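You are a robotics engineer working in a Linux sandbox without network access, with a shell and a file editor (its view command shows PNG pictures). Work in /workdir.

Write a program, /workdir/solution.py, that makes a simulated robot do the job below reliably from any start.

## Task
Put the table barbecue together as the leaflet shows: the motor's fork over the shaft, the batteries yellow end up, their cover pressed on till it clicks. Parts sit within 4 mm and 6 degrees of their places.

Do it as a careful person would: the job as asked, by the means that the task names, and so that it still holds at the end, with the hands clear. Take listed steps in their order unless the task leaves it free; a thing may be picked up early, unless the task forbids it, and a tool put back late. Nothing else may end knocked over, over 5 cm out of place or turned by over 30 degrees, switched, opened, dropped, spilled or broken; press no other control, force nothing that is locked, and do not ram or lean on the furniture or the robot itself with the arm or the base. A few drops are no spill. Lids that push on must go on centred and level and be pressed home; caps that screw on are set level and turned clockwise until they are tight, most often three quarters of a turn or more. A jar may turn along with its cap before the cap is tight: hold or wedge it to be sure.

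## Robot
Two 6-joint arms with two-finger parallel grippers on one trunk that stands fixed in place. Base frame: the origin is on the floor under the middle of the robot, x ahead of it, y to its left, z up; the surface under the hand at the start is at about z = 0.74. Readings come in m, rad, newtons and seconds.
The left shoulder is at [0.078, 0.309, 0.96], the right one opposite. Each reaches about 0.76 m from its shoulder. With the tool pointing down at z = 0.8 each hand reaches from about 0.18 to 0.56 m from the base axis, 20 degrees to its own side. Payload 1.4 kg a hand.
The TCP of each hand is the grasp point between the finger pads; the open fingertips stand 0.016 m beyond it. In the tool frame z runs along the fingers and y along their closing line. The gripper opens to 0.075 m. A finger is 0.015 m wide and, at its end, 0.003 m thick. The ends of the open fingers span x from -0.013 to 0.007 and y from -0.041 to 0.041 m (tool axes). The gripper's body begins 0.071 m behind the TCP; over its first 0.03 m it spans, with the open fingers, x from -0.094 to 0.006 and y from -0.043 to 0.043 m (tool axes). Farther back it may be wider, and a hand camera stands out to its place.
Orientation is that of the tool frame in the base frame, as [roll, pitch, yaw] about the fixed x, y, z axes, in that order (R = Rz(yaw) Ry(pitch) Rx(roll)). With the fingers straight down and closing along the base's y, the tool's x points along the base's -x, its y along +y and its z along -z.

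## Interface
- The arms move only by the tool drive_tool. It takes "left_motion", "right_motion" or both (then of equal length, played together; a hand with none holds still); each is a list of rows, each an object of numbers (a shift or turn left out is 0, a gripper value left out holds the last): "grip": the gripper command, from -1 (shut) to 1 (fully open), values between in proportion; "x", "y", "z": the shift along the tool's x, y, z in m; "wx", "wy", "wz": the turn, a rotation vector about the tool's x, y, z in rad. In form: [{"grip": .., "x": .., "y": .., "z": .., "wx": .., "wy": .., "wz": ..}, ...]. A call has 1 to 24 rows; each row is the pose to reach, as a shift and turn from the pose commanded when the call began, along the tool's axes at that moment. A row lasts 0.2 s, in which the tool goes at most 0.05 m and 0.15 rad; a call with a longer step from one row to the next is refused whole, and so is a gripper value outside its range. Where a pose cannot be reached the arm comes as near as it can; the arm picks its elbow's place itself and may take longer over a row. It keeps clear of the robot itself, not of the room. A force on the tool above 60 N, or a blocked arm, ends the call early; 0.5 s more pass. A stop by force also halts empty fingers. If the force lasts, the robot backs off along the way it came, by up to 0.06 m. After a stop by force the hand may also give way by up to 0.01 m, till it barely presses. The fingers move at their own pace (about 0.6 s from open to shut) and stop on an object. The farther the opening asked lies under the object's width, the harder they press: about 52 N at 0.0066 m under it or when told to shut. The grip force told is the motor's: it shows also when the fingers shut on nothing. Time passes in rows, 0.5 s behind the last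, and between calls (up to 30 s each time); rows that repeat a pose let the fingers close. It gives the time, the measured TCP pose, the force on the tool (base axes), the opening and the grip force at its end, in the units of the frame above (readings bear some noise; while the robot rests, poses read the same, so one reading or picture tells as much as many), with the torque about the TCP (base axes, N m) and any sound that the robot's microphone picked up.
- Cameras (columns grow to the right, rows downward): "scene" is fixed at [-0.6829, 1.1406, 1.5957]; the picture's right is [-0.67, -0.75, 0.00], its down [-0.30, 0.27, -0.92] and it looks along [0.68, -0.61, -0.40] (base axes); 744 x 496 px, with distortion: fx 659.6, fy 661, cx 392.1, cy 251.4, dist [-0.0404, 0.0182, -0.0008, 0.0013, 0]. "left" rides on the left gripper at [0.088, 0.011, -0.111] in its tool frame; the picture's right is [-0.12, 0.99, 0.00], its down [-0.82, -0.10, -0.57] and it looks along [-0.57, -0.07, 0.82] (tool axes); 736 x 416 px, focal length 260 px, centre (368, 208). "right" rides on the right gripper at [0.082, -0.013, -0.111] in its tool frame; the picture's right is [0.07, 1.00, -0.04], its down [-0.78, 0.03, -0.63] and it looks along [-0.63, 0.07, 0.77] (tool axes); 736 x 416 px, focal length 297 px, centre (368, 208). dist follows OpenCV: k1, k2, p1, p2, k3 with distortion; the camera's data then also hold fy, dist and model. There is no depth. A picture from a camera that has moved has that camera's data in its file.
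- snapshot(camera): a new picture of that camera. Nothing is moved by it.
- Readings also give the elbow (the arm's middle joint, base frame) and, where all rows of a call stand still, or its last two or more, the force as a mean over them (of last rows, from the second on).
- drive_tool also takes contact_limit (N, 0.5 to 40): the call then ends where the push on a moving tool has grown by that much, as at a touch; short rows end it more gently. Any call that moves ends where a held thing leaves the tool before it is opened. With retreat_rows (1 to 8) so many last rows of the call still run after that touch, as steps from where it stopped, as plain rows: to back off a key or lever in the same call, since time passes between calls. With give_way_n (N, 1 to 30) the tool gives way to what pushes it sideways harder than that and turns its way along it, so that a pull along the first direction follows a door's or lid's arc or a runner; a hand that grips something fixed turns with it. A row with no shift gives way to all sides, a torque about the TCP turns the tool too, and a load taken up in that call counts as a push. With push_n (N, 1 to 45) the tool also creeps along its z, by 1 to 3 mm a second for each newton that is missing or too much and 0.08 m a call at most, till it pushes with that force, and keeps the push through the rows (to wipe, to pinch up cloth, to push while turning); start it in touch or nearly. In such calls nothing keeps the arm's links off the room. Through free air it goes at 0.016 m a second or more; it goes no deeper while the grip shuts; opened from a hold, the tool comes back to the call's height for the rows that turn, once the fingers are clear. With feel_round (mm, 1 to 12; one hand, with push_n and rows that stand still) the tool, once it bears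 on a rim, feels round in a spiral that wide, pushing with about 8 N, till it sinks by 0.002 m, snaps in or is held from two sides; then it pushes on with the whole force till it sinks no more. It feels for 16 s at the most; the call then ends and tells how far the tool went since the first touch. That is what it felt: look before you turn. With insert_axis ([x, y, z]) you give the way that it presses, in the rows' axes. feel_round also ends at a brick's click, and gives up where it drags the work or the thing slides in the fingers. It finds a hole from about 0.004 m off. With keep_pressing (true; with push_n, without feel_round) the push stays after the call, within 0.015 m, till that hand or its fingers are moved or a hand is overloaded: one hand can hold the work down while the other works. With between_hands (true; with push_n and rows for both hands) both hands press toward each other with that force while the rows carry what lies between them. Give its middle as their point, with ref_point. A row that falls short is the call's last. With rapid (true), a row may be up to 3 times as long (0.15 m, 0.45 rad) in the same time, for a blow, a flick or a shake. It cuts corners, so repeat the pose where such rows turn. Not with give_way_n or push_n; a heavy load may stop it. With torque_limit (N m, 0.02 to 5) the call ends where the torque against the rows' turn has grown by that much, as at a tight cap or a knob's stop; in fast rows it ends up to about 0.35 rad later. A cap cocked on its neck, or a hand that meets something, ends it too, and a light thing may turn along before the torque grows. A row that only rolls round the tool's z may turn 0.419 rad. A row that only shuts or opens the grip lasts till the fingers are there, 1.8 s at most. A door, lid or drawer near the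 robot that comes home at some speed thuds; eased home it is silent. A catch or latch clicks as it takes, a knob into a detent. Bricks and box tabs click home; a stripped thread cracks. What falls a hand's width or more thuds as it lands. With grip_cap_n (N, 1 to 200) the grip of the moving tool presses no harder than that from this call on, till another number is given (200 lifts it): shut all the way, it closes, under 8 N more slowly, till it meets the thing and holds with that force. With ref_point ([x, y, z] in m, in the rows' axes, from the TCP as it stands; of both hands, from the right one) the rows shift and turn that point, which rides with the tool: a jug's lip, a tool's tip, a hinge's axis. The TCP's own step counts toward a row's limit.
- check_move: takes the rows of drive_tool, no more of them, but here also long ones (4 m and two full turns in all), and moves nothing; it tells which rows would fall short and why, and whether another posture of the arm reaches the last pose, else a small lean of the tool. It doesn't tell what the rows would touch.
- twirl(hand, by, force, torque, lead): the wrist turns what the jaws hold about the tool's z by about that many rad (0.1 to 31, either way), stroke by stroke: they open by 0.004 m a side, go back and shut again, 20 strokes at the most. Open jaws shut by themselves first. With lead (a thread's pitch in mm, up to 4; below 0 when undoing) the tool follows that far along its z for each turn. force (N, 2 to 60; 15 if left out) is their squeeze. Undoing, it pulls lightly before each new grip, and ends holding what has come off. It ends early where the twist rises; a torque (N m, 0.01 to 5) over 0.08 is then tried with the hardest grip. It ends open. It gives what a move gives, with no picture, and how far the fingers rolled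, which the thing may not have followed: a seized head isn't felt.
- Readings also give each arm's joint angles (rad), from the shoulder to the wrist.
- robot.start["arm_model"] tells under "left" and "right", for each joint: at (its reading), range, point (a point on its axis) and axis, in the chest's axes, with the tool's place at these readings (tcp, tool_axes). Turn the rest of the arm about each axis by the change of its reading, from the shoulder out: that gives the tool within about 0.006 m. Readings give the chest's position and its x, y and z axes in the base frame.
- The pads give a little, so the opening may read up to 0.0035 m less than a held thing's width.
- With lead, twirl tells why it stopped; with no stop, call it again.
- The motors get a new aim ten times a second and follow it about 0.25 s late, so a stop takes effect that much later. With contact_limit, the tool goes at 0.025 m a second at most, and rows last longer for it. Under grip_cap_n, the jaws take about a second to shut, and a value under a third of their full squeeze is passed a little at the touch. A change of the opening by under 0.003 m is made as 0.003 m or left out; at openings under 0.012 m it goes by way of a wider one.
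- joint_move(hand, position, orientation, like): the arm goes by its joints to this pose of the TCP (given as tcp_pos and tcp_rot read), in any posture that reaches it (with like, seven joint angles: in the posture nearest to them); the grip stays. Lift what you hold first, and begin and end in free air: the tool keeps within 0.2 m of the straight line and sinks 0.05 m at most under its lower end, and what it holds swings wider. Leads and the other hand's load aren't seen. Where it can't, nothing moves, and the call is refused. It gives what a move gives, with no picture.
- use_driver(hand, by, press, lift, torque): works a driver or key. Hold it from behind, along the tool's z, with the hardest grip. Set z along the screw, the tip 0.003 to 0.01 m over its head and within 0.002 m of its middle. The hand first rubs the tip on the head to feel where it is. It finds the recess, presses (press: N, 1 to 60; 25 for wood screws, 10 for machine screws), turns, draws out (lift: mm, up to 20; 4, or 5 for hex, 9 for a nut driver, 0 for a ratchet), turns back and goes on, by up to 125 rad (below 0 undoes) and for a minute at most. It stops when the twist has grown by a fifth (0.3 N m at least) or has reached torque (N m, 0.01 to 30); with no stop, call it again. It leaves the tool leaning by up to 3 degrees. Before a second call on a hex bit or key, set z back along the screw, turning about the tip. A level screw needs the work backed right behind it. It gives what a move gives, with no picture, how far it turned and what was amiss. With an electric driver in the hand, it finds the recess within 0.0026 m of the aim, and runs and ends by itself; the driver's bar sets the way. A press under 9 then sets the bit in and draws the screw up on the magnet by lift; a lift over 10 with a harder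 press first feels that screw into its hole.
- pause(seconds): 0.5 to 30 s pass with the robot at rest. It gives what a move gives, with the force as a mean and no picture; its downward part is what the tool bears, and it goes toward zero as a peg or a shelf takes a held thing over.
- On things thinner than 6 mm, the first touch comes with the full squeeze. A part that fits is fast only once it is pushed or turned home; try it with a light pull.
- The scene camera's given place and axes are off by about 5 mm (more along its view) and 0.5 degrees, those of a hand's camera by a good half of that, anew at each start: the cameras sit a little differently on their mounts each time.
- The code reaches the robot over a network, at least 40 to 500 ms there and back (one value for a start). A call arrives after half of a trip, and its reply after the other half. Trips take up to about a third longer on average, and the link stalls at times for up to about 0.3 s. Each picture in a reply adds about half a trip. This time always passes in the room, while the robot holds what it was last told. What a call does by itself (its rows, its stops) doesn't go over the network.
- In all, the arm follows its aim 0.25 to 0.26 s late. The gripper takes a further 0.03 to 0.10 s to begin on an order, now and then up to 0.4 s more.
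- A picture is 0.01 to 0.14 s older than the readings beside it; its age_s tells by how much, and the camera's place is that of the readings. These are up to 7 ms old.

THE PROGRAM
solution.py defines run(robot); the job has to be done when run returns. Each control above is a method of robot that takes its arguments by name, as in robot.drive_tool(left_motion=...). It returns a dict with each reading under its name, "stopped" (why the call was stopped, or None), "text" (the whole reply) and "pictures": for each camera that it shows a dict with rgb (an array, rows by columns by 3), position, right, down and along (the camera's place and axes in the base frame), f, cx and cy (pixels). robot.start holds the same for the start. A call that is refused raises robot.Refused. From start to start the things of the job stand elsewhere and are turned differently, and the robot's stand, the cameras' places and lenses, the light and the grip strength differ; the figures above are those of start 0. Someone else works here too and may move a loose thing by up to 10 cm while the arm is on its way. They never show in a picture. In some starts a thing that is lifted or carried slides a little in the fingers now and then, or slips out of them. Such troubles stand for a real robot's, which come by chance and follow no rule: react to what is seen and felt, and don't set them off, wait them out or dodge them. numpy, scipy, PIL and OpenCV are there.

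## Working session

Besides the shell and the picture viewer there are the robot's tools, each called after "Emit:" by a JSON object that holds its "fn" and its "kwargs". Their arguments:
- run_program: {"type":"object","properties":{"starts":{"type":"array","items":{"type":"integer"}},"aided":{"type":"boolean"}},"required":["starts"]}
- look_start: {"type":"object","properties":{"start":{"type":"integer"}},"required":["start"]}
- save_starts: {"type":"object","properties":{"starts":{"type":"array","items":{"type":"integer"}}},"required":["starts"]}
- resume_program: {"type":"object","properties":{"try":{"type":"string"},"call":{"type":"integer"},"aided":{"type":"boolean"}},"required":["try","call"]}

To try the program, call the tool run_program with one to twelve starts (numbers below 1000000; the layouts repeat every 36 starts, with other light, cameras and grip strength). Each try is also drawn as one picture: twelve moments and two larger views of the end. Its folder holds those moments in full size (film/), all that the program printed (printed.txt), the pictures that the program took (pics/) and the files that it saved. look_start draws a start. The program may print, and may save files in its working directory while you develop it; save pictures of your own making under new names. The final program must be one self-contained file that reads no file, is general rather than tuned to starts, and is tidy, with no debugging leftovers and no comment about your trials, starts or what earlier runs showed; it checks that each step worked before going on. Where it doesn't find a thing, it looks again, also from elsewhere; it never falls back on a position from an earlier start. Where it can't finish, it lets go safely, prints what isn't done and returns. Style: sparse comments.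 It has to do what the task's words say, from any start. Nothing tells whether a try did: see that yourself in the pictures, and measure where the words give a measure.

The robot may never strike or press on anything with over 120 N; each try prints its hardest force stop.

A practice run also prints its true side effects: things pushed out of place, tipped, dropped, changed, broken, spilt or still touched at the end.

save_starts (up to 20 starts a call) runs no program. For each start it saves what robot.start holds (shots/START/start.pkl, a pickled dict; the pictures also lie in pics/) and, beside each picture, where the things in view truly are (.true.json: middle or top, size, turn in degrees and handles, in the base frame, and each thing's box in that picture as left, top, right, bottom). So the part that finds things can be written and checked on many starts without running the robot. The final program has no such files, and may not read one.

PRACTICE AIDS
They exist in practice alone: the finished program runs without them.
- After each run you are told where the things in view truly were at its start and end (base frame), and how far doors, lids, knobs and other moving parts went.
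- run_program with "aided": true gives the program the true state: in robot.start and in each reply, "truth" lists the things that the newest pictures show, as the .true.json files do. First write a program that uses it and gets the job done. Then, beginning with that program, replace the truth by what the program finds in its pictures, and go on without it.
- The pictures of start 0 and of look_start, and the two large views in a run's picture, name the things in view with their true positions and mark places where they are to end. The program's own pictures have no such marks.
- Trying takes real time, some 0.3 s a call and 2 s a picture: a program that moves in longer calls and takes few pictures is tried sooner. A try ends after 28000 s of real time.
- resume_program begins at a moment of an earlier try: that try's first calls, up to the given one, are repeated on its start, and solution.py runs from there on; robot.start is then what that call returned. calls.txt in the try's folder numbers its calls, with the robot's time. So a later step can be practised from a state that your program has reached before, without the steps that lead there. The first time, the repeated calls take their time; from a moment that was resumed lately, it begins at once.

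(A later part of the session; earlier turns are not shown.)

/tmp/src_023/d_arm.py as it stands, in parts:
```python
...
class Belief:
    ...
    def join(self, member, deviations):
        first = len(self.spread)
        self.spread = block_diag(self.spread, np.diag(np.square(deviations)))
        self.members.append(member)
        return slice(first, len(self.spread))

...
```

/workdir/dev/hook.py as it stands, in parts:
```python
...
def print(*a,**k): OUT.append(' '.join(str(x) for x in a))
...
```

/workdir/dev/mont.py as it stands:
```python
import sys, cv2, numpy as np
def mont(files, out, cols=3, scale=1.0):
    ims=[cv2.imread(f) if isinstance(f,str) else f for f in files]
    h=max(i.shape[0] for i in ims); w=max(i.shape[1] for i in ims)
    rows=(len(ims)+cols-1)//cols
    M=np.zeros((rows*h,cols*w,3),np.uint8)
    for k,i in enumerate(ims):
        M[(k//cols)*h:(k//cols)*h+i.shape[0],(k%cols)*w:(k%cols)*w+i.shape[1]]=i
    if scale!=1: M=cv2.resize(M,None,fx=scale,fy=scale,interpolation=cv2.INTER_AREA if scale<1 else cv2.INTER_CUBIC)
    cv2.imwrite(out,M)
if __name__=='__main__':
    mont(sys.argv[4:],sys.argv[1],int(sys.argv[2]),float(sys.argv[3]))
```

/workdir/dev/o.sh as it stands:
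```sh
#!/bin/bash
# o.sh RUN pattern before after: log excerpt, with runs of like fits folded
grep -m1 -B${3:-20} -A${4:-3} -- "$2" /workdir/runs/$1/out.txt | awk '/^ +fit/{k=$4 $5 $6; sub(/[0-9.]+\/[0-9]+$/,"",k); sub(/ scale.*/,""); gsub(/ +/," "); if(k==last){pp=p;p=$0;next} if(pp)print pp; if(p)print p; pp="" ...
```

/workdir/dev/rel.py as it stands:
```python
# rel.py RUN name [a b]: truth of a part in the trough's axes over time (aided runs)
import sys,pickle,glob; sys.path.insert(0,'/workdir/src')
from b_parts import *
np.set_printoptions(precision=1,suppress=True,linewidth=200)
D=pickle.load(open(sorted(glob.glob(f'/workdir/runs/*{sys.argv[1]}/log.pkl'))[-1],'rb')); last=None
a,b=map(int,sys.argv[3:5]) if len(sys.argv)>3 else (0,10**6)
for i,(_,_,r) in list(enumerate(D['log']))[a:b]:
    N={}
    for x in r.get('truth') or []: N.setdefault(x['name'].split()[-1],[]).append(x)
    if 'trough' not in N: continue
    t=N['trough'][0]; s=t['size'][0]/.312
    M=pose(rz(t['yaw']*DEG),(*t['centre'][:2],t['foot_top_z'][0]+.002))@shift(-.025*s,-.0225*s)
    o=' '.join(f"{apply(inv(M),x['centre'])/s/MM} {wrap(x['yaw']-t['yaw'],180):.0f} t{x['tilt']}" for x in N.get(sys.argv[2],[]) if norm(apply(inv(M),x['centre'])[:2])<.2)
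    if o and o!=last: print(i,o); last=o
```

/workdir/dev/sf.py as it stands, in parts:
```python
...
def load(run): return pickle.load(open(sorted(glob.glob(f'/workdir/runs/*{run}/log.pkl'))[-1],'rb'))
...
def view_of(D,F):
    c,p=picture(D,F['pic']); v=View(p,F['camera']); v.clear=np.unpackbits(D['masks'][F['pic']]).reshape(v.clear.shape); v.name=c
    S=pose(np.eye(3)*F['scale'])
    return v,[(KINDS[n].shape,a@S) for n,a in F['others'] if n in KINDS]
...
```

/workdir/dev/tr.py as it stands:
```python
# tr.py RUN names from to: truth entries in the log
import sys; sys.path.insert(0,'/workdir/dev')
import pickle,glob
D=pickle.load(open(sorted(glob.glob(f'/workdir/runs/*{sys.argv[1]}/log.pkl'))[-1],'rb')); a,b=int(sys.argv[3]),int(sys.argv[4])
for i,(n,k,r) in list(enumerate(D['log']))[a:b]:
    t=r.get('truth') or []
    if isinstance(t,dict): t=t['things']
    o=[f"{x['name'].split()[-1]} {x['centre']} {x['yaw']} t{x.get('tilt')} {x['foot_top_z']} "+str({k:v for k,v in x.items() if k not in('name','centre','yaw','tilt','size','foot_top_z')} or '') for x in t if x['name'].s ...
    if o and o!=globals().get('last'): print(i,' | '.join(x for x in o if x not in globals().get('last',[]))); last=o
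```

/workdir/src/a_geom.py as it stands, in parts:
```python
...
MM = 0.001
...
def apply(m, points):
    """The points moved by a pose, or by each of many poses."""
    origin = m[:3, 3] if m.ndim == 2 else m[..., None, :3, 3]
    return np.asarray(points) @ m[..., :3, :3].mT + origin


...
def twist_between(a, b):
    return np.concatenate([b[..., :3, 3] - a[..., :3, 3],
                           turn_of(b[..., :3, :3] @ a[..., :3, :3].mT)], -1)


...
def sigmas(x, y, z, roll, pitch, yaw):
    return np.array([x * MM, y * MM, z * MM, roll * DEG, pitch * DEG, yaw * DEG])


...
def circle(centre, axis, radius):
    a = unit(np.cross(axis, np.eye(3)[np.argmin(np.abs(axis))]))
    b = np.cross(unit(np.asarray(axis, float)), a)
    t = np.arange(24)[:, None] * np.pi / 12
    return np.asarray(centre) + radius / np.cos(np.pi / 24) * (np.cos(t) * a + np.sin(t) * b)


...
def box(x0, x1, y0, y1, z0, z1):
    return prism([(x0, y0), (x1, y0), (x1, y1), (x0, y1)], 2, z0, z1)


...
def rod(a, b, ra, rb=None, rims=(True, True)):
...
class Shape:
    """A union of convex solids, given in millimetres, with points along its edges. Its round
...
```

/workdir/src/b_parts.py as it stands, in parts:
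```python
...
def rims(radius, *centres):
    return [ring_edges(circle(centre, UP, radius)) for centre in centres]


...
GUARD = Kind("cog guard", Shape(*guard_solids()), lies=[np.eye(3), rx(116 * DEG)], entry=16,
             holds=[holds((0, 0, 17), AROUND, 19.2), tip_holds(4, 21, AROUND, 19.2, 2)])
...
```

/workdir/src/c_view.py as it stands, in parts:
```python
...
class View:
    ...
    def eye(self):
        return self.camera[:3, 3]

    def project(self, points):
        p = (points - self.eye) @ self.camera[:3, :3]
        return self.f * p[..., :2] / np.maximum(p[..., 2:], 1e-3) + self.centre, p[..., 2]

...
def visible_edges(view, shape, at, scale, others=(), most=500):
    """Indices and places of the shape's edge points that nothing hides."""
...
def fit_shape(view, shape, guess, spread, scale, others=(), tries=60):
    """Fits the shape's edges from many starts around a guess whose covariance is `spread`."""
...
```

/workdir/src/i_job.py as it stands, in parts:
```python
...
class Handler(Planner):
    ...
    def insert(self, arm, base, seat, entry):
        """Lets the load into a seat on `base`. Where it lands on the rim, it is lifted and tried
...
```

```bash
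cd /workdir && awk '/NOTE guard/{p=1} p&&/NOTE|offset|lowered|  end|  over|fit/' runs/024_start54/out.txt | sed 's/  */ /g;s/ scale.*//;s/ miss.*//' | awk '/^ fit/{k=$4 $5; if(k==last){p=$0;next} if(p)print p; p=$0; last=k; next} {if(p)print p; p=""; last=""; print}' | head -50; python dev/rel.py 024_start54 guard 620 720 | awk 'NR%2==0' | head -40
```

```text
NOTE guard:r138@40 628
 fit 1935 pic 630 cog guard 0.84/602 d [-2.5 0.9 0.8 -0.1 -0.2 -0.1]
 fit 1937 pic 633 cog guard 0.83/675 d [-1.7 -0.4 0.2 -0. -0.1 -0.1]
 offset [ 0.46 -1.14 0.19 -0.05 0.01 -0.09]
 fit 1948 pic 636 cog guard 0.85/575 d [-1.2 0.5 -0.1 0.1 -0.1 0.2]
 fit 1950 pic 640 trough 0.50/1461 d [-0.6 1. -0.4 0.2 0.1 0.1]
 fit 1961 pic 640 cog guard 0.81/575 d [-0.6 -0. 0.1 0.1 0.1 0. ]
 over [-0. -0.] [ 0.42 0.42 27.25 0.06 -0.6 0.06]
 fit 1963 pic 642 trough 0.52/1609 d [-0.7 -0.7 0. 0.1 0.1 0.2]
 fit 1974 pic 642 cog guard 0.81/574 d [-0.1 0. -0. 0. -0.1 0. ]
 over [-0. -0.] [ 0.09 0.64 19.95 0.12 -0.26 -0.1 ]
 over [-0. -0.] [ 0.49 0.02 18.65 0.13 -0.15 0.01]
NOTE x 647
 over [-0.8 -0. ] [-0.89 -0.12 23.48 0.27 -0.01 -0.09]
 over [-0.8 -0. ] [-0.78 0.33 18.88 0.26 -0.07 -0.09]
NOTE x 652
 fit 1976 pic 653 trough 0.54/1546 d [ 0.6 -0.4 0. 0.1 0. -0. ]
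 fit 1987 pic 653 cog guard 0.83/573 d [ 0. -0. -0.1 -0.1 0.6 0. ]
 over [-0.4 -0.8] [-0.53 0.18 21.9 0.04 -0.1 -0.04]
 over [-0.4 -0.8] [-0.1 -0.12 17.99 -0. -0.1 0.05]
NOTE x 658
 over [0.4 1.2] [ 0.25 1.42 22.66 0.03 0.01 -0.04]
 over [0.4 1.2] [-0.12 1.39 19.98 -0.01 0.13 -0.12]
NOTE x 663
 fit 1989 pic 664 trough 0.52/1548 d [-0. 0.3 -0. 0.1 0. 0. ]
 fit 2000 pic 664 cog guard 0.81/571 d [-0.3 -0.1 -0. -0.1 0.8 0. ]
 over [-0.4 -1.2] [-0.57 -1.27 22.28 0. 0.09 -0.02]
 over [-0.4 -1.2] [-0.7 -0.89 18.4 0. 0.14 -0.02]
NOTE x 669
 over [ 0.8 -1.2] [ 0.34 -0.02 23.25 0.07 0.13 -0.1 ]
 over [ 0.8 -1.2] [ 0.18 -1.32 20.43 -0.02 0.14 0.09]
NOTE x 673
 fit 2002 pic 674 trough 0.47/1477 d [ 0.5 3.3 -0.9 -0.1 -0.1 -0.2]
 fit 2013 pic 674 cog guard 0.82/554 d [-0.5 -0. 0.2 -0.1 0.6 0. ]
 over [1.2 0.8] [ 1.36 0.57 22.35 0.01 -0.18 -0.08]
 over [1.2 0.8] [ 1.9 0.14 19.74 -0. -0.18 -0.07]
NOTE x 679
 over [0.8 1.2] [ 1. 0.91 24.12 -0.04 -0.02 0.2 ]
 over [0.8 1.2] [ 0.71 1.36 20.73 -0.14 -0.01 0.1 ]
 fit 2015 pic 687 trough 0.53/1980 d [-0.3 -1.1 -0.6 -0.1 0. -0.2]
 fit 2026 pic 687 cog guard 0.84/557 d [-0.5 -0. 0.1 0.1 -0.5 -0. ]
 lowered [ 2.2 -0.8 1.7 -0.1 0.3 0.3]
 fit 2028 pic 692 trough 0.50/2152 d [-1.3 1.3 0.2 0.1 0. 0.1]
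 fit 2034 pic 692 cog guard 0.77/578 d [-0.5 0.7 1.4 0.1 -0.1 0.4]
 end cog guard [True] [ 0.7 -0.9 0.7 -0.1 0.1 0.4]
640 [ -2.7 115.  196.8] 0 t1
643 [ -4.9 114.2 181.5] 0 t1
645 [ -6.  113.2 178.4] 0 t0
647 [ -5.9 114.2 189.6] 0 t1
649 [ -5.9 114.2 180.5] 0 t1
651 [ -9.1 112.5 178.4] 0 t0
654 [ -5.9 114.2 183.5] 1 t1
656 [ -5.9 114.2 178.4] 1 t0
658 [ -5.9 114.2 189.6] 0 t1
660 [ -4.8 115.2 182.5] 1 t1
662 [ -8.  113.4 178.4] 0 t0
665 [ -5.9 114.2 184.5] 0 t0
667 [ -6.9 114.3 178.4] 0 t0
669 [ -6.9 114.3 189.6] 0 t1
671 [ -4.9 114.2 183.5] 1 t1
673 [ -6.  113.2 191.7] 1 t1
676 [ -3.7 115.1 181.5] 1 t1
678 [ -7.1 112.3 178.4] 1 t0
680 [ -3.7 115.1 186.6] 1 t1
682 [ -3.8 114.1 179.5] 1 t1
684 [ -1.8 113.9 169.3] 1 t0
686 [ -1.9 112.9 164.2] 1 t0
```

```bash
cd /workdir && python /tmp/sb.py 'cog guard' 0:12 024_start54; python /tmp/sb.py 'cog guard' 0:6 024_start48 024_start55 024_start40 024_start42 024_start49 024_start51; python dev/sf.py 024_start54 2 1 f1937 f1948 f1963 f1974
```

```text
024_start54 s 0.981/0.981 dir-1 630c 1.1>-0.1 633c 0.6>-0.1 636c -0.5>-1.3 640t 1.0>1.1 640c -2.3>-2.6 642t 1.0>0.6 642c -2.1>-2.1 653t 1.0>1.5 653c -1.8>-1.8 664t 1.2>1.2 664c -2.5>-2.6 674t 1.2>0.3 674c -3.0>-3.1 687t 0.9>0.6 687c -2.0>-2.1 692t 0.7>-0.3 692c -0.8>-2.8
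024_start48 s 0.971/0.973 dir-1 613c 13.9>13.9 616c 13.9>13.5 619c 13.6>13.0 622t 9.8>12.3 622c 10.9>10.6 624t 11.1>12.1 624c 9.9>9.9 632t 11.6>11.8 632c 10.2>10.1
024_start55 s 0.974/0.976 dir-1 575c -1.4>-1.0 578c -1.3>-1.4 581c -1.0>-2.0 585t -1.4>-1.3 585c -2.8>-3.1 587t -1.3>-0.6 587c -3.4>-3.6 595t -1.0>-0.6 595c -3.0>-3.2
024_start40 s 0.997/0.995 dir-1 633c 3.5>4.2 636c 3.8>3.4 639c 3.7>4.3 642t 2.6>2.7 642c 1.9>1.9 644t 2.7>3.1 644c 2.0>2.0 652t 2.9>2.9 652c 2.2>2.2
024_start42 s 1.019/1.023 dir1 559c -20.2>-17.3 562c -19.1>-17.9 565c -18.3>-18.5 569t 16.4>17.5 569c 15.9>15.9 571t 16.7>16.8 571c 16.3>16.3 579t 16.7>16.0 579c 16.2>16.4
024_start49 s 1.022/1.022 dir-1 681c -6.9>-7.0 684c -7.1>-7.4 687c -7.0>-7.8 692t -10.2>-8.8 692c -11.1>-11.4 694t -9.6>-9.7 694c -12.0>-12.0 702t -9.6>-8.8 702c -11.5>-11.6
024_start51 s 1.026/1.031 dir-1 34c -11.3>-9.4 34c -12.0>-10.1 653c -10.1>-9.1 656c -9.5>-8.7 659c -9.0>-8.9 662t 1.2>0.9 662c -14.0>-14.2 664t -12.4>-14.7 664c -14.4>-14.4
```

View /workdir/view/a.png

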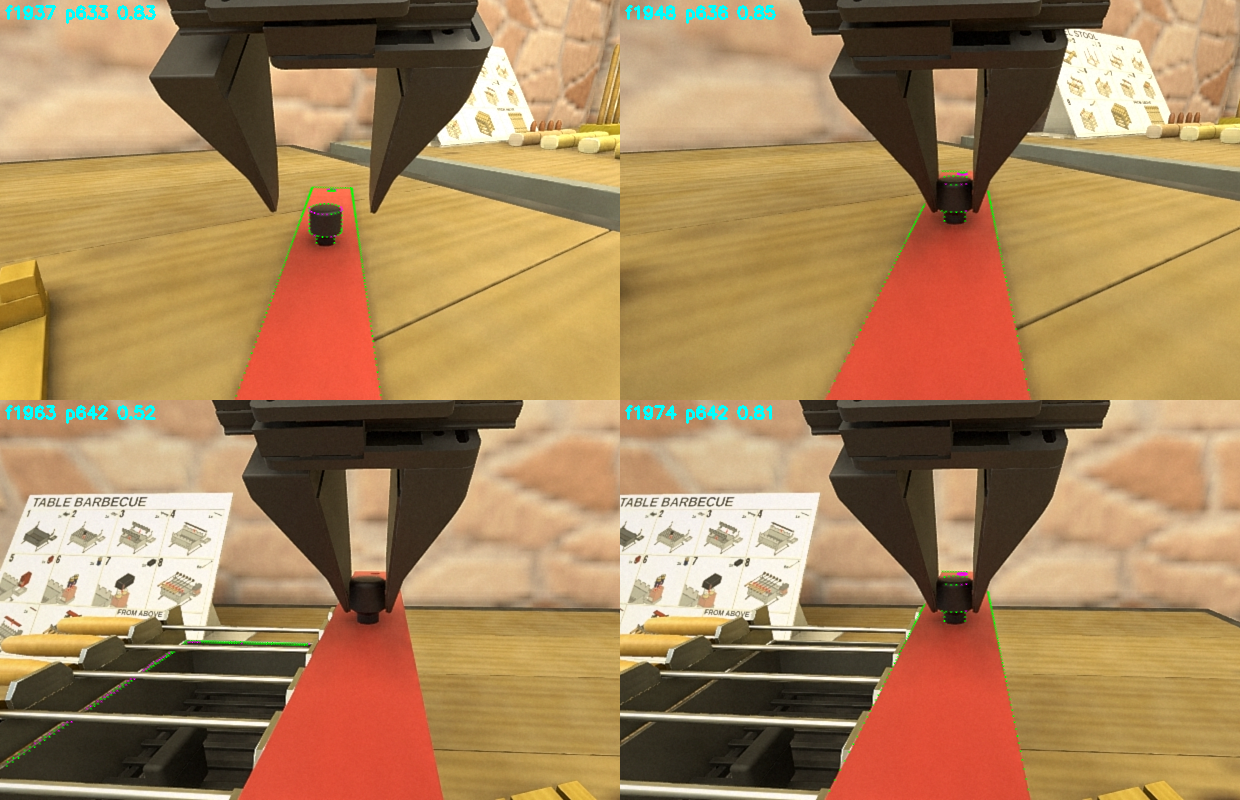

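```bash
cd /workdir && cat dev/sf.py; sed -n 1,140p src/a_geom.py | grep -n "def \|class " ; sed -n '/^def rod/,/^class Shape/p' src/a_geom.py
```

```text
# sf.py run cols zoom items...: f12 = fit overlay (cropped), p30 = whole picture, p30:x:y:w:h = crop (upright coords)
import sys,glob,pickle; sys.path.insert(0,'/workdir/src'); sys.path.insert(0,'/workdir/dev')
from d_arm import *
import b_parts
from mont import mont
KINDS={k.name:k for k in vars(b_parts).values() if isinstance(k,Kind)}
def load(run): return pickle.load(open(sorted(glob.glob(f'/workdir/runs/*{run}/log.pkl'))[-1],'rb'))
def picture(D,i,c=None):
    P=D['log'][i][2]['pictures']; c=c or list(P)[0]; p=dict(P[c]); p['rgb']=cv2.imdecode(p['rgb'],1); return c,p
def view_of(D,F):
    c,p=picture(D,F['pic']); v=View(p,F['camera']); v.clear=np.unpackbits(D['masks'][F['pic']]).reshape(v.clear.shape); v.name=c
    S=pose(np.eye(3)*F['scale'])
    return v,[(KINDS[n].shape,a@S) for n,a in F['others'] if n in KINDS]
import os
CROP=tuple(map(int,os.environ.get("C","620,400").split(",")))
def overlay(D,k,z,crop=CROP):
    F=D['fits'][k] if isinstance(k,int) else k; v,O=view_of(D,F); sh=KINDS[F['kind']].shape
    idx,pts,ln=visible_edges(v,sh,F['at'],F['scale'],O,3000); px=v.project(apply(F['at'],pts if len(idx) else sh.corners))[0]
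    if z==0: z=float(np.clip(min(np.array(crop)/(np.ptp(px,axis=0)+30)),0.84,5))
    im=cv2.resize(v.rgb[...,::-1],None,fx=z,fy=z,interpolation=cv2.INTER_CUBIC)
    if len(idx) and not os.environ.get("RAW"):
        w=match(v,F['at'][None],pts,sh.tangent[idx],ln,0.8)[2][0]
        for p,ww in zip(px,w): cv2.circle(im,tuple((((p+0.5)*z-0.5)*16).astype(int)),12 if z>1.2 else 4,(0,255,0) if ww>0.3 else (255,0,255),-1,cv2.LINE_AA,4)
    c=(px.min(0)+px.max(0))/2*z; w,h=crop
    x=int(np.clip(c[0]-w/2,0,max(0,im.shape[1]-w))); y=int(np.clip(c[1]-h/2,0,max(0,im.shape[0]-h))); im=im[y:y+h,x:x+w]
    im=np.ascontiguousarray(im[::-1,::-1] if v.name!='scene' else im)
    cv2.putText(im,f"f{k if isinstance(k,int) else ''} p{F['pic']} {F['score']:.2f}",(5,18),0,0.55,(255,255,0),2); return im
if __name__=='__main__':
    D=load(sys.argv[1]); z=float(sys.argv[3]); ims=[]
    for a in sys.argv[4:]:
        if a[0]=='@': D=load(a[1:]); continue
        if a[0]=='f': ims.append(overlay(D,int(a[1:]),z)); continue
        i,*r=map(int,a[1:].split(':')); c,p=picture(D,i); im=p['rgb'][...,::-1]
        if c!='scene': im=im[::-1,::-1]
        if r: im=im[r[1]:r[1]+r[3],r[0]:r[0]+r[2]]
        zz=z or min(620/im.shape[1],400/im.shape[0])
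        im=cv2.resize(np.ascontiguousarray(im),None,fx=zz,fy=zz,interpolation=cv2.INTER_CUBIC); cv2.putText(im,a,(5,18),0,0.55,(255,255,0),2); ims.append(im)
    mont(ims,'/workdir/view/a.png',int(sys.argv[2]))
25:class Trouble(Exception):
29:class Lost(Trouble):
32:    def __init__(self, thing):
39:def pose(rotation=np.eye(3), position=(0, 0, 0)):
46:def shift(x=0.0, y=0.0, z=0.0):
50:def about(axis, angle):
63:def turn(vector):
68:def turn_of(rotation):
72:def unit(v):
76:def wrap(angle, period=2 * np.pi):
80:def yaw_of(m):
84:def apply(m, points):
90:def nudged(m, twist):
95:def twist_between(a, b):
100:def lever(arm):
107:def both(rotation):
111:def sigmas(x, y, z, roll, pitch, yaw):
115:def combinations(*values):
121:class Solid:
124:    def __init__(self, low, high, edges=None):
132:def with_radius(pairs):
136:def ring_edges(ring):
140:def circle(centre, axis, radius):
def rod(a, b, ra, rb=None, rims=(True, True)):
    a, b = np.asarray(a, float), np.asarray(b, float)
    rb = ra if rb is None else rb
    rings = circle(a, b - a, ra), circle(b, b - a, rb)
    edges = [np.array([[[*a, side * ra], [*b, side * rb]] for side in (1, -1)])]
    edges += [ring_edges(ring) for ring, sharp in zip(rings, rims) if sharp]
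    return Solid(*rings, np.concatenate(edges))


class Shape:
```

```bash
cd /workdir && cat > /tmp/kn.py <<'E'
import sys; sys.path.insert(0,'/workdir/dev')
from sf import *
ims=[]
for run,pic in (('024_start54',633),('024_start54',642),('024_start55',587),('024_start49',694),('024_start48',624),('024_start42',571)):
    D=load(run); F=[F for F in D['fits'] if F['pic']==pic and F['kind']=='cog guard'][-1]
    v,O=view_of(D,F); sh=GUARD.shape; z=6
    idx,pts,ln=visible_edges(v,sh,F['at'],F['scale'],O,3000); px=v.project(apply(F['at'],pts))[0]
    im=cv2.resize((255*(v.rgb[...,::-1]/255)**.6).astype(np.uint8),None,fx=z,fy=z,interpolation=cv2.INTER_CUBIC)
    for p in px: cv2.circle(im,tuple((((p+0.5)*z-0.5)*16).astype(int)),14,(0,255,0),-1,cv2.LINE_AA,4)
    c=(v.project(apply(F['at'],[[0,0,.014]]))[0][0]*z).astype(int)
    ims.append(np.ascontiguousarray(im[c[1]-200:c[1]+240,c[0]-200:c[0]+200][::-1,::-1]))
mont(ims,'/workdir/view/a.png',3)
E
python /tmp/kn.py
```

```text
(no output)
```

View /workdir/view/a.png

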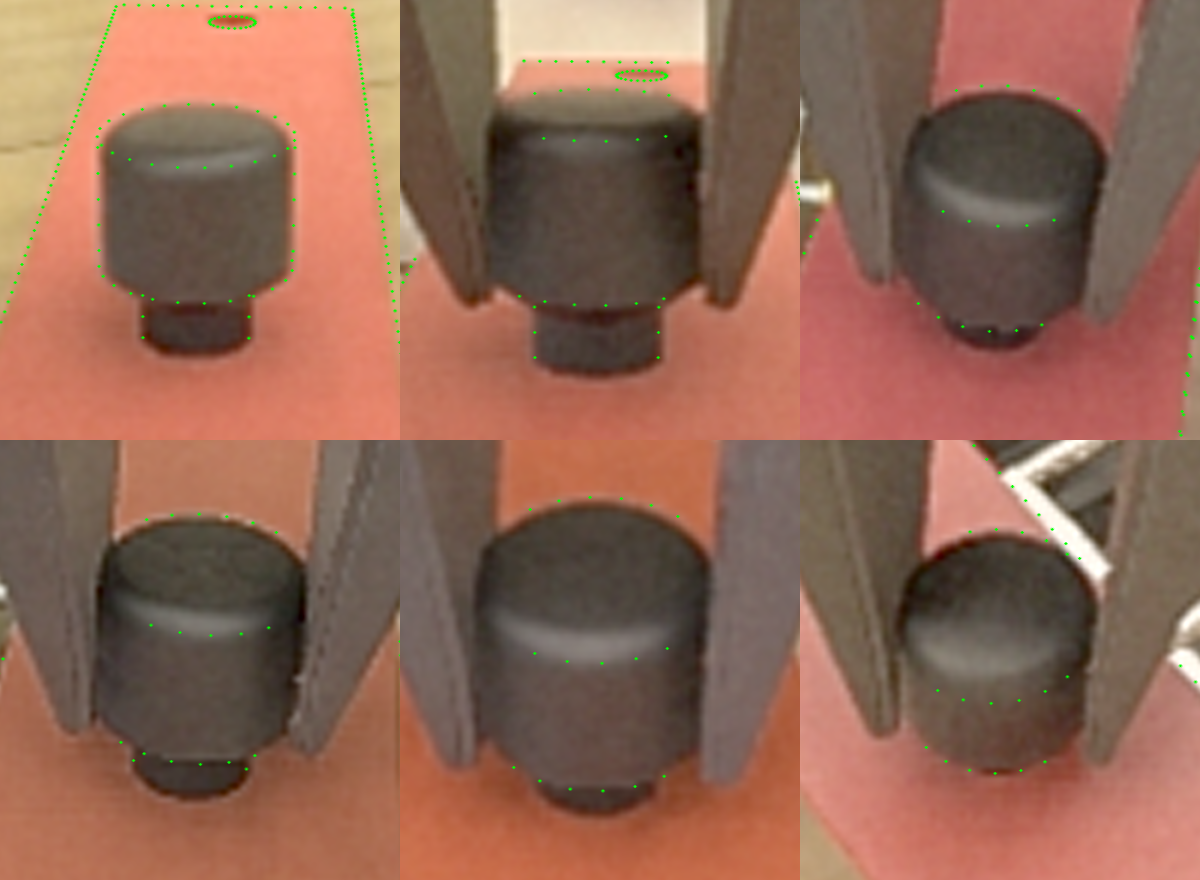

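```bash
cd /workdir && sed -n '/^def visible_edges/,/^def sweep/p' src/c_view.py
```

```text
def visible_edges(view, shape, at, scale, others=(), most=500):
    """Indices and places of the shape's edge points that nothing hides."""
    eye = apply(inv(at), view.eye) / scale
    points = shape.outline(eye)
    index, sparse = thinned(np.nonzero(view.shows(apply(at, points * scale)))[0], 4 * most)
    index = index[~shape.hides(eye, points[index])]
    for other, other_at in others:
        into = inv(other_at)
        start, ends = apply(into, view.eye), apply(into @ at, points[index] * scale)
        near = norm(np.cross(unit(ends - start), other.middle - start), axis=1) < other.extent
        if near.any():
            near[near] = other.hides(start, ends[near], 0.4 * MM)
            index = index[~near]
    index, sparser = thinned(index, most)
    return index, points[index] * scale, shape.length[index] * scale * sparse * sparser


def match(view, poses, points, tangents, lengths, width):
    """For many poses at once: the edge points' misses in pixels, slopes, weights and lengths."""
    if view.nearest is None:
        view.find_edges()
    seen = inv(view.camera) @ poses
    axes = seen[:, :3, :3].transpose(0, 2, 1)
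    arm, tangent = points @ axes, tangents @ axes
    p = arm + seen[:, None, :3, 3]
    depth = np.maximum(p[..., 2:], 0.01)
    flat = p[..., :2] / depth
    along = tangent[..., :2] - flat * tangent[..., 2:]
    stretch = np.hypot(along[..., 0], along[..., 1]) + 1e-9
    nx, ny = -along[..., 1] / stretch, along[..., 0] / stretch
    pixels = view.f * flat + view.centre
    direction = np.rint(np.arctan2(ny, nx) * BINS / np.pi).astype(int) % BINS
    found = view.nearest[(direction, *view.index(pixels))]
    gap = view.edge[found] - pixels
    miss = gap[..., 0] * nx + gap[..., 1] * ny
    aside = gap[..., 0] * ny - gap[..., 1] * nx
    weight = view.strength[found] * np.exp(-0.5 * ((miss / width) ** 2 + (aside / (width + 1)) ** 2))
    zoom = view.f / depth[..., 0]
    push = np.stack([nx, ny, -nx * flat[..., 0] - ny * flat[..., 1]], -1) * zoom[..., None]
    slope = np.concatenate([push, np.cross(arm, push)], -1) @ both(view.camera[:3, :3]).T
    return miss, slope, weight, lengths * stretch * zoom


class Fit:
    """A fitted pose, how well the picture fixes it, and the share of its edges that were found."""

    def __init__(self, at, information=np.zeros((6, 6)), pull=np.zeros(6), score=0.0, length=0.0):
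        self.at, self.information, self.pull = at, information, pull
        self.score, self.length, self.evidence = score, length, (score - 0.25) * length

    def over(self, score):
        return bool(self.length > 50 and self.score > score)


PER_PIXEL = 0.15
SCATTER = np.random.default_rng(0).normal(size=(600, 6)).clip(-2.2, 2.2)
SCATTER[0] = 0


def fit_shape(view, shape, guess, spread, scale, others=(), tries=60):
    """Fits the shape's edges from many starts around a guess whose covariance is `spread`."""
    spread = spread + np.eye(6) * 1e-10
    prior = block_diag(inv(spread), 1)  # a seventh value swells the round solids
    twists = np.c_[SCATTER[:tries] @ np.linalg.cholesky(spread).T, np.zeros(tries)]
    stages = [(130, (5, 4, 3, 2, 1.5)), (300, (1.5, 1.2, 1)), (700, (1, 0.8, 0.7, 0.7))]
    at = guess
    for (most, widths), keep in zip(stages, (max(4, tries // 8), 1, 1)):
        index, points, lengths = visible_edges(view, shape, at, scale, others, most)
        if len(index) < 8:
            return Fit(guess)
        swell = shape.ragged * (points - shape.points[index] * scale)
        for width in widths:
            poses = nudged(guess, twists[:, :6])
            miss, slope, weight, length = match(view, poses, points + twists[:, 6:, None] * swell,
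                                                shape.tangent[index], lengths, width)
            slope = np.dstack([slope, (slope[..., :3] @ poses[:, :3, :3] * swell).sum(-1)])
            weighted = (slope * (weight * length * PER_PIXEL / max(1, width) ** 2)[..., None])
            information = weighted.mT @ slope
            pull = (weighted * miss[..., None]).sum(1)
            score = (weight * length).sum(1) / length.sum(1)
            merit = (score * np.clip(np.median(length.sum(1)) / 12, 12, 60)
                     - 0.25 * ((twists @ prior) * twists).sum(1))
            twists = twists + np.linalg.solve(information + prior,
                                              (pull - twists @ prior)[..., None])[..., 0]
        order = np.argsort(-merit)[:keep]
        best = order[0]
        twists, at = twists[order], poses[best]
    known = np.c_[information[best], pull[best]]
    known = known[:6] - np.outer(known[:6, 6], known[6]) / (known[6, 6] + 1)
    return Fit(at, known[:, :6], known[:, 7], score[best], length[best].sum())


ASPECTS = unit(np.array([p for p in product(range(-2, 3), repeat=3) if 2 in np.abs(p)]))


@cache
def sketch(shape, aspect):
    """A few edge points and their directions, spread evenly over the shape as seen from one side."""
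    eye = shape.middle + 0.45 * ASPECTS[aspect]
    points = shape.outline(eye)
    lengths = shape.length * norm(np.cross(shape.tangent, ASPECTS[aspect]), axis=1)
    along = np.cumsum(lengths * ~shape.hides(eye, points))
    index = np.searchsorted(along, along[-1] * (np.arange(48) + 0.5) / 48)
    return np.float32(points[index].T), np.float32(shape.tangent[index].T)


def sweep(view, unexplained, shape, poses, scale):
```

```bash
cd /workdir && cat > /tmp/kn2.py <<'E'
import sys; sys.path.insert(0,'/workdir/dev')
from sf import *
def G(top,c,foot,low=11.5):
    s=[box(-133.7,133.7,-20.1,20.1,0,2.5),rod((0,0,foot),(0,0,low),5.2,rims=(1,0))]
    s+=[rod((0,0,low),(0,0,top),9.4)] if not c else [rod((0,0,low),(0,0,top-c),9.4,rims=(1,0)),rod((0,0,top-c),(0,0,top),9.4,9.4-c,rims=(0,1))]
    return Shape(s,rims(3.8,(123.3,0,2.5),(-123.3,0,2.5)))
V={'old':G(24.7,0,2.5),'foot':G(24.7,0,2.8),'c1':G(24.7,1,2.8),'c1.4':G(24.8,1.4,2.8),'c1h':G(25,1,2.8,11.8)}
R={k:[] for k in V}
for run,pic in (('024_start54',642),('024_start55',587),('024_start49',694),('024_start48',624),('024_start42',571),('024_start40',644)):
    D=load(run); F=[F for F in D['fits'] if F['pic']==pic and F['kind']=='cog guard'][-1]
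    v,O=view_of(D,F)
    for k,sh in V.items():
        sp=np.diag(sigmas(3,3,3,1,2,1)**2)
        f=fit_shape(v,sh,F['at'],sp,F['scale'],O,20)
        d=twist_between(np.eye(4),inv(F['at'])@f.at)/sigmas(1,1,1,1,1,1); sg=np.sign(F['at'][:3,0]@F['camera'][:3,2])
        C=inv(f.information+inv(sp)); a=F['at'][:3,0]
        R[k].append(f'{d[0]*sg:+.1f},{d[2]:+.1f}~{np.sqrt(a@C[:3,:3]@a)/MM:.1f} {f.score:.2f}/{f.length:.0f}')
for k in R: print(k.ljust(5),' | '.join(R[k]))
E
python /tmp/kn2.py; sed -n '/^class Shape/,$p' src/a_geom.py
```

```text
old   -0.0,-0.0~1.0 0.81/574 | -0.0,+0.1~0.5 0.87/782 | -0.0,+0.0~0.5 0.89/562 | -0.0,-0.0~0.4 0.87/773 | +0.1,-0.1~0.2 0.80/987 | -0.0,-0.1~0.3 0.67/1293
foot  +0.1,-0.0~1.0 0.80/579 | +0.1,+0.1~0.5 0.86/787 | +0.1,-0.0~0.5 0.88/574 | +0.0,+0.0~0.4 0.86/782 | +0.1,-0.1~0.2 0.80/991 | +0.0,-0.0~0.2 0.67/1299
c1    +0.1,+0.0~1.0 0.79/583 | +0.1,+0.1~0.5 0.86/793 | +0.4,-0.0~0.5 0.87/573 | +0.1,+0.3~0.4 0.87/783 | +0.4,+0.2~0.2 0.79/998 | +0.0,+0.1~0.2 0.66/1301
c1.4  -0.1,+0.0~1.0 0.80/582 | +0.6,+0.1~0.5 0.87/784 | +0.8,-0.0~0.5 0.86/565 | +0.4,+0.3~0.5 0.87/783 | +0.5,+0.2~0.2 0.80/1003 | +0.2,+0.4~0.2 0.68/1302
c1h   -0.9,+0.0~1.0 0.79/597 | -0.1,+0.1~0.5 0.86/796 | +0.1,+0.0~0.5 0.87/574 | -0.3,+0.3~0.4 0.86/789 | +0.2,+0.1~0.2 0.79/1002 | -0.0,-0.0~0.3 0.66/1299
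class Shape:
    """A union of convex solids, given in millimetres, with points along its edges. Its round
    solids may look thicker or thinner by the share `ragged`."""

    def __init__(self, solids, marks=(), step=2.5, ragged=0.0):
        self.ragged = ragged
        faces = [np.unique(ConvexHull(s.corners).equations.round(3), axis=0) for s in solids]
        self.first = np.cumsum([0] + [len(f) for f in faces[:-1]])
        self.faces = (np.concatenate(faces) * [1, 1, 1, MM]).astype(np.float32)
        self.hulls = [s.corners * MM for s in solids]
        self.corners = np.concatenate(self.hulls)
        self.low, self.high = self.corners.min(0), self.corners.max(0)
        self.middle = (self.low + self.high) / 2
        self.extent = norm(self.corners - self.middle, axis=1).max()

        edges = np.concatenate([s.edges for s in solids] + list(marks)) * MM
        along = edges[:, 1] - edges[:, 0]
        length = norm(along[:, :3], axis=1)
        count = np.maximum(1, np.round(length / (step * MM))).astype(int)
        index = np.repeat(np.arange(len(edges)), count)
        share = np.concatenate([(np.arange(n) + 0.5) / n for n in count])
        samples = edges[index, 0] + share[:, None] * along[index]
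        tangent = unit(along[index, :3])

        a = unit(np.cross(tangent, [0.53, 0.64, 0.55]))
        b = np.cross(tangent, a)
        filled = sum(self.depth(samples[:, :3] + 0.4 * MM * (np.cos(t) * a + np.sin(t) * b)) > 0
                     for t in np.arange(16) * np.pi / 8)
        marked = index >= len(edges) - sum(len(m) for m in marks)
        keep = marked | (samples[:, 3] != 0) | (filled < 8)
        self.source = index[keep], share[keep]  # build: drop
        self.points, self.radius = samples[keep, :3], samples[keep, 3]
        self.tangent, self.length = tangent[keep], (length / count)[index][keep]
        probes = np.r_[self.corners, self.points]
        self.probes = probes[np.unique(np.floor(probes / 0.012), axis=0, return_index=True)[1]]

    def joined(self, pieces):
        """This shape as it looks with other shapes on it, each at a pose in its axes."""
        whole = copy(self)
        for shape, at in pieces:
            whole.first = np.r_[whole.first, len(whole.faces) + shape.first]
            whole.faces = np.r_[whole.faces, np.float32(shape.faces @ inv(at))]
            whole.points = np.r_[whole.points, apply(at, shape.points)]
            whole.tangent = np.r_[whole.tangent, shape.tangent @ at[:3, :3].T]
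            whole.radius = np.r_[whole.radius, shape.radius]
            whole.length = np.r_[whole.length, shape.length]
        return whole

    def heights(self, points):
        return self.faces[:, :3] @ points.T.astype(np.float32) + self.faces[:, 3:]

    def depth(self, points):
        """How far each point lies inside the shape; outside, about minus its distance."""
        return -np.maximum.reduceat(self.heights(points), self.first).min(0)

    def distance(self, points, within):
        """About how far each point is from the shape; only roughly where that is over `within`."""
        far = norm(points - points.clip(self.low, self.high), axis=-1)
        near = far < within
        if near.any():
            far[near] = np.maximum(-self.depth(points[near]), np.where(far[near] > 0, far[near], -1))
        return far

    def hides(self, eye, points, margin=-0.2 * MM):
        if len(points) * len(self.faces) > 300000:
            return np.concatenate([self.hides(eye, some, margin) for some in np.array_split(points, 2)])
        start = self.heights(eye[None]) - np.float32(margin)
        rate = self.heights(points) - np.float32(margin) - start
        rate[np.abs(rate) < 1e-9] = 1e-9
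        at = -start / rate
        enter = np.maximum.reduceat(np.where(rate < 0, at, 0), self.first)
        leave = np.minimum.reduceat(np.where(rate > 0, at, 1), self.first)
        return (np.maximum(enter, 0) < np.minimum(leave, 1)).any(0)

    def outline(self, eye):
        """Edge points as seen from the eye; those of round solids lie on the silhouette."""
        side = unit(np.cross(self.tangent, self.points - eye))
        return self.points + self.radius[:, None] * side
```

```bash
cd /workdir && sed -i "s/'foot':G(24.7,0,2.8),'c1':G(24.7,1,2.8),/'a':G(24.6,1.4,2.8,11.2),'b':G(24.7,1.4,2.8,11.0),/" /tmp/kn2.py && python /tmp/kn2.py | sed -n 2,3p; bash dev/o.sh 024_start42 "NOTE .the grate is" 120 12 | tail -42; python dev/rel.py 024_start42 grate 60 130
```

```text
a     +0.9,-0.0~1.0 0.80/582 | +0.9,+0.1~0.5 0.87/781 | +1.2,-0.1~0.5 0.87/573 | +0.6,+0.4~0.4 0.87/783 | +0.5,+0.3~0.2 0.80/998 | +0.3,+0.5~0.2 0.68/1301
b     +1.3,-0.0~1.0 0.81/588 | +0.9,+0.0~0.5 0.87/779 | +1.2,-0.1~0.5 0.88/576 | +0.6,+0.3~0.4 0.88/783 | +0.5,+0.2~0.2 0.80/1001 | +0.3,+0.6~0.2 0.69/1301
 fit 1041 pic 103 grate 0.53/2263 d [-0.5 2.4 0.8 -0.3 -0.3 0.8]
 fit 1042 pic 101 grate 0.43/1646 d [ 0.1 0. -0. -0. 0. -0. ]
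 fit 1043 pic 103 grate 0.60/2469 d [-0.6 -0. 1.1 0.1 0.3 0.4]
 fit 1044 pic 101 grate 0.43/1652 d [ 0. -0. 0. -0.1 -0. -0.1]
 fit 1045 pic 103 grate 0.60/2469 d [-0.7 0. 1.1 0.1 0.2 0.5]
 fit 1046 pic 101 grate 0.43/1703 d [ 0.2 -0.3 -0.7 -0.1 -0.2 -0.4]
 fit 1047 pic 103 grate 0.60/2472 d [-0. -0. -0. 0. -0. 0.]
 fit 1048 pic 101 grate 0.44/1681 d [ 0.4 -0.1 -0.8 -0.1 -0.2 -0.4]
 slide [ 938. 1154. 1156. 1163. 1167.]
 fit 1050 pic 101 grate 0.43/1664 d [ 0.6 -0.1 -1.1 -0.2 -0.3 -0.5]
 fit 1051 pic 103 grate 0.60/2469 d [-0.5 0. 1. 0.1 0.3 0.4]
 end grate [True, True] [-1. 1.7 0.3 0.3 0.3 0.8]
STATE 103
 cost 0.1 0.1
NOTE grate:l14@10 104
 fit 1052 pic 106 trough 0.77/1230 d [-0.6 0.4 -0.1 0. 0.1 0. ]
 fit 1053 pic 106 trough 0.77/1230 d [-0.6 0.4 -0.1 0. 0.1 0. ]
 fit 1054 pic 106 grate 0.53/1996 d [ 0.2 -0.3 -0.1 0.2 0.1 0. ]
 fit 1055 pic 106 grate 0.53/2026 d [ 0.2 -0.3 -0.2 0.5 0.2 0.1]
 fit 1056 pic 109 trough 0.79/1432 d [ 0.5 0.8 0. 0. -0.1 0.1]
 fit 1057 pic 109 trough 0.79/1432 d [ 0.5 0.8 0. 0. -0.1 0.1]
 fit 1058 pic 109 grate 0.56/2016 d [ 0.3 0.2 -0.1 0.2 0. 0.1]
 fit 1059 pic 109 grate 0.57/2005 d [ 0.4 0.2 -0.2 0.3 0. 0.1]
 width 0.0115 miss [ 0.35 -1.13 0.33 -0.06 -0.03 0.34]
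 offset [-0.57 0.42 -0.99 -0.05 -0.09 -0.04]
 slide [692. 683. 677. 414. 441. 86. -5. -20. -21.]
 fit 1069 pic 112 grate 0.58/2099 d [ 0.3 0.1 -0. 0.1 0. 0.1]
 fit 1070 pic 112 grate 0.58/2085 d [ 0.3 0.1 -0.1 0.1 -0. 0.1]
STATE 114
NOTE [the grate is not where it should be #116] 116
STATE 115
 !! 116 drive_tool {'stopped in row 1 (left hand)': 'the held thing left the tool; the commanded pose is now the measured one'}
NOTE [the left arm was stopped #117] 117
STATE 116
 find grate [419.38 40.22 783.31] [0.66 0.57 0.65 0.56 0.42 0.36 0.42 0.33] [0.27 0.57 0.56]
NOTE found[ 1 -2 48 -1 0 0] 126
 fit 1071 pic 125 grate 0.61/1355 d [-1.5 1.3 0.6 -0.2 -0.1 0.4]
 fit 1072 pic 123 grate 0.51/1767 d [ 1.1 -1. -0.2 0.1 -0. -0.2]
 fit 1073 pic 121 grate 0.48/1440 d [-0.7 -0.2 -0.7 0.2 0.1 -0.3]
 fit 1074 pic 129 grate 0.67/1711 d [-0.1 0.6 0.2 -0.2 -0.2 0.3]
 fit 1075 pic 127 grate 0.54/2025 d [-0.6 -1.2 0.2 0.2 0.2 -0.4]
STATE 129
60 [ -1.9  -1.  105. ] 0 t0
61 [ -1.9  -1.  101.1] 0 t0
62 [-1.9 -0.  98.1] 0 t0
63 [-1.9 -0.  93.2] 0 t0
64 [-1.9 -1.  89.3] 0 t0
65 [-1.9 -1.  85.4] 0 t0
66 [-1.9 -1.  82.4] 0 t0
67 [-1.9 -0.  78.5] 0 t0
68 [-1.9 -1.  76.5] 0 t0
70 [-1.9 -1.  78.5] 0 t0
71 [-1.9 -0.  78.5] 0 t0
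72 [-1.9 -0.  77.5] 0 t0
74 [-1.9 -0.  79.5] 0 t0
75 [-1.9 -0.  80.5] 0 t0
76 [-1.9 -0.  78.5] 0 t0
78 [-1.9 -0.  75.5] 0 t0
89 [-1.5 -0.5 75.5] 1 t0
90 [-0.8  1.4 75.5] 1 t0
91 [-0.5  2.1 75.5] 1 t0
92 [-0.9  1.5 75.5] 1 t0
93 [-0.8  2.5 75.5] 1 t0
113 [ -0.9   1.5 139.3] 1 t0
114 [ -2.    0.7 145.2] 1 t0
115 [-0.   0.5 76.5] 0 t0
116 [-0.   0.5 75.5] 0 t0
```

```bash
cd /workdir && awk '/NOTE cover/{p=1} /NOTE spit/{p=0} p&&/NOTE|lowered|  end|slide|find|!!/' runs/024_start48/out.txt | sed 's/  */ /g' | grep -v "slide \[\( *-\?[0-9]*\.\)\{9\}\]" | head -40 | cut -c1-200; python dev/rel.py 024_start48 cover 330 420 | tail -12; python dev/rel.py 024_start48 motor 330 420 | tail -4
```

```text
NOTE cover:r13@0 318
NOTE x 341
NOTE x 351
 lowered [ 1.2 -0. 6.1 0.1 -0. -0.1]
 slide [213. 265. 266.]
 end battery cover [True] [ 0. -1. 5.3 0.8 -0.5 -2.8]
NOTE ? 368
 slide [488. 560. 559. 558. 560.]
 end battery cover [True, True] [-0.1 -0.5 5. 0.6 0.5 -3.4]
NOTE ? 373
 slide [1237. 1329. 1325. 1358. 1362. 1354. 1354. 1327. 1320. 1276. 1270.]
 end battery cover [True, True, True, True, True] [-0.3 -0.5 4.8 0.3 0.3 -3.2]
NOTE [the battery cover is not where it should be #379] 379
 find battery cover [ 287.18 -120.35 874.48] [0.9 0.74 0.9 0.74 0.87 0.71 0.87 0.72] [0.74 0.71 0.1 ]
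NOTE found[ 1 0 1 0 -1 0] 385
 slide [685. 706. 601. 679. 680.]
 end grate [True, True] [ 1.3 -0.3 0.1 -0.2 0.1 -0.1]
 slide [1130. 1124. 1124. 1126. 1126.]
 end spit rest [True, True] [ 0.3 -0.5 -0.1 0. 0.1 -0. ]
 slide [710. 730. 732. 728. 730.]
 end spit rest [True, True] [ 0.3 -0.7 0. -0.7 0. -0. ]
 slide [0. 0. 0. 0. 0.]
 end battery [None, None] [ 0.4 -0.4 0. 0. -0. -0. ]
 slide [0. 0. 0. 0. 0.]
 end battery [None, None] [-0.3 0.1 0. -0. -0. -0. ]
NOTE cover:l44@46 393
 lowered [-0.1 0.9 0.5 0.7 0.2 0.2]
 slide [165. 177. 177.]
 end battery cover [True] [-0.1 0.9 -0.1 0. -0. 0. ]
 !! 435 drive_tool {'heard': 'snap'}
NOTE press34! 436
 slide [253. 254. 254.]
 end battery cover [True] [ 0.2 0.5 -0.1 -0. -0. -0.1]
 slide [702. 677. 682. 638. 564.]
 end grate [True, True] [ 1.1 -0. 0. -0.1 0.1 -0.1]
 slide [1103. 1104. 1104. 1106. 1105.]
 end spit rest [True, True] [ 0.1 -0.3 -0.2 0.1 0.1 -0. ]
 slide [736. 763. 761. 751. 751.]
 end spit rest [True, True] [ 0.1 -0.6 -0.1 -0.7 0.1 -0.1]
 slide [303. 303. 302. 303. 303.]
405 [161.   94.9 187.4] 0 t0
407 [162.2  95.8 183.3] -1 t1
408 [162.2  95.8 178.1] -1 t1
409 [162.   94.7 174. ] -1 t1
410 [161.1  95.9 169.9] -1 t1
411 [162.   94.7 164.8] -1 t1
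412 [161.1  95.9 161.7] -1 t1
413 [161.1  95.9 157.5] -1 t1
414 [162.   94.7 153.4] -1 t1
415 [160.3  97.1 150.3] 0 t1
416 [160.1  96.1 148.3] 0 t1
418 [160.1  96.1 147.2] 0 t0
341 [154.   96.9 105. ] 0 t0
361 [154.1  97.9 106.1] 0 t1
363 [154.   96.9 105. ] 0 t0
416 [155.   96.8 105. ] 0 t0
```

```bash
cd /workdir && awk '/NOTE motor/{p=1} /NOTE battery/{p=0} p&&/NOTE|lowered|  end|twins|find|!!|width/' runs/024_start51/out.txt | sed 's/  */ /g' | head -50 | cut -c1-200; python dev/tr.py 024_start51 motor 0 330 | head -30
```

```text
NOTE motor:r35@0 241
 twins motor [439.47 382.91]
 twins motor [471.69 411.88]
 width 0.0353 miss [-0.83 -0.52 -0.37 0.08 -0.21 -0.25]
 !! 249 drive_tool {'stopped in row 4 (right hand)': 'the held thing left the tool; the commanded pose is now the measured one'}
NOTE [the motor is not where it should be #250] 250
 find motor [ 300.05 -247.74 741.26] [1.06 0.79 1.05 0.79 1.05 0.79 1.04 0.78] [0.78 0.25 0.79]
NOTE found[ 8 0 0 -1 -1 179] 259
 twins motor [773.15 844.98 498.45 450.12]
 twins motor [406.44 366.43 246.59 255.13]
 end grate [True, True] [-0.3 -0.1 0.2 -0.1 0. -0.2]
 end spit rest [True, True] [ 0.2 -0.5 -0.3 -0.1 0.1 -0.1]
 end spit rest [True, True] [ 0.2 -0.4 -0.2 -0.4 -0.2 -0.1]
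 end worm shaft [True, True] [ 2.4 -0.2 -0. 0. 0.1 -0.2]
NOTE motor:r34@-15 267
NOTE [the motor is not where it should be #270] 270
 find motor [ 356.27 -226.53 808.81] [0.98 0.75 0.97 0.75 0.96 0.71 0.92 0.71] [0.12 0.3 0.12]
NOTE found[ 57 21 67 -118 136 -1] 278
 twins motor [448.58 423.7 668.82 721.29]
 twins motor [824.19 738.41 413.08 464.51]
 end grate [True, True] [-0.4 0.1 0.1 0. 0.1 -0.2]
 end spit rest [True, True] [ 0.1 -0.5 -0.2 -0. 0.1 -0.2]
 end spit rest [True, True] [-0. -0.3 -0.2 -0.3 -0. -0.1]
 end worm shaft [True, True] [ 1.6 0. -0.2 -0. 0.1 -0.2]
NOTE motor:r34@-15 286
 twins motor [437.52 387.74 191.48 201.44]
 twins motor [472.27 417.16 208.78 219.5 ]
 width 0.035 miss [-0.06 0.41 -0.4 -0.19 -0.16 -0.01]
 lowered [-0.5 0.5 0.8 -0. 0.1 0.2]
 end motor [True] [ 0.2 0.8 1.8 0.5 -0.4 0.3]
0 motor [0.306, -0.248, 0.769] 40.0 t0 [0.736, 0.803] 
247 motor [0.306, -0.248, 0.769] 40.0 t1 [0.736, 0.803] 
249 motor [0.307, -0.249, 0.769] 40.0 t0 [0.736, 0.803] 
261 motor [0.365, -0.229, 0.769] 41.0 t0 [0.736, 0.803] 
293 motor [0.365, -0.23, 0.769] 41.0 t0 [0.736, 0.803] 
295 motor [0.366, -0.23, 0.786] 41.0 t0 [0.752, 0.82] 
296 motor [0.366, -0.23, 0.789] 41.0 t0 [0.755, 0.823] 
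297 motor [0.329, -0.154, 0.974] 120.0 t14 [0.934, 1.015] 
298 motor [0.258, -0.138, 0.875] -176.0 t1 [0.841, 0.909] 
300 motor [0.257, -0.142, 0.866] -176.0 t1 [0.832, 0.9] 
302 motor [0.257, -0.142, 0.863] -176.0 t1 [0.829, 0.897] 
303 motor [0.258, -0.142, 0.859] -176.0 t0 [0.825, 0.893] 
304 motor [0.258, -0.143, 0.854] -176.0 t0 [0.821, 0.888] 
305 motor [0.258, -0.143, 0.851] -176.0 t0 [0.817, 0.885] 
306 motor [0.258, -0.142, 0.846] -176.0 t0 [0.812, 0.88] 
307 motor [0.258, -0.143, 0.844] -176.0 t0 [0.81, 0.878] 
309 motor [0.258, -0.142, 0.843] -176.0 t0 [0.81, 0.877] 
```

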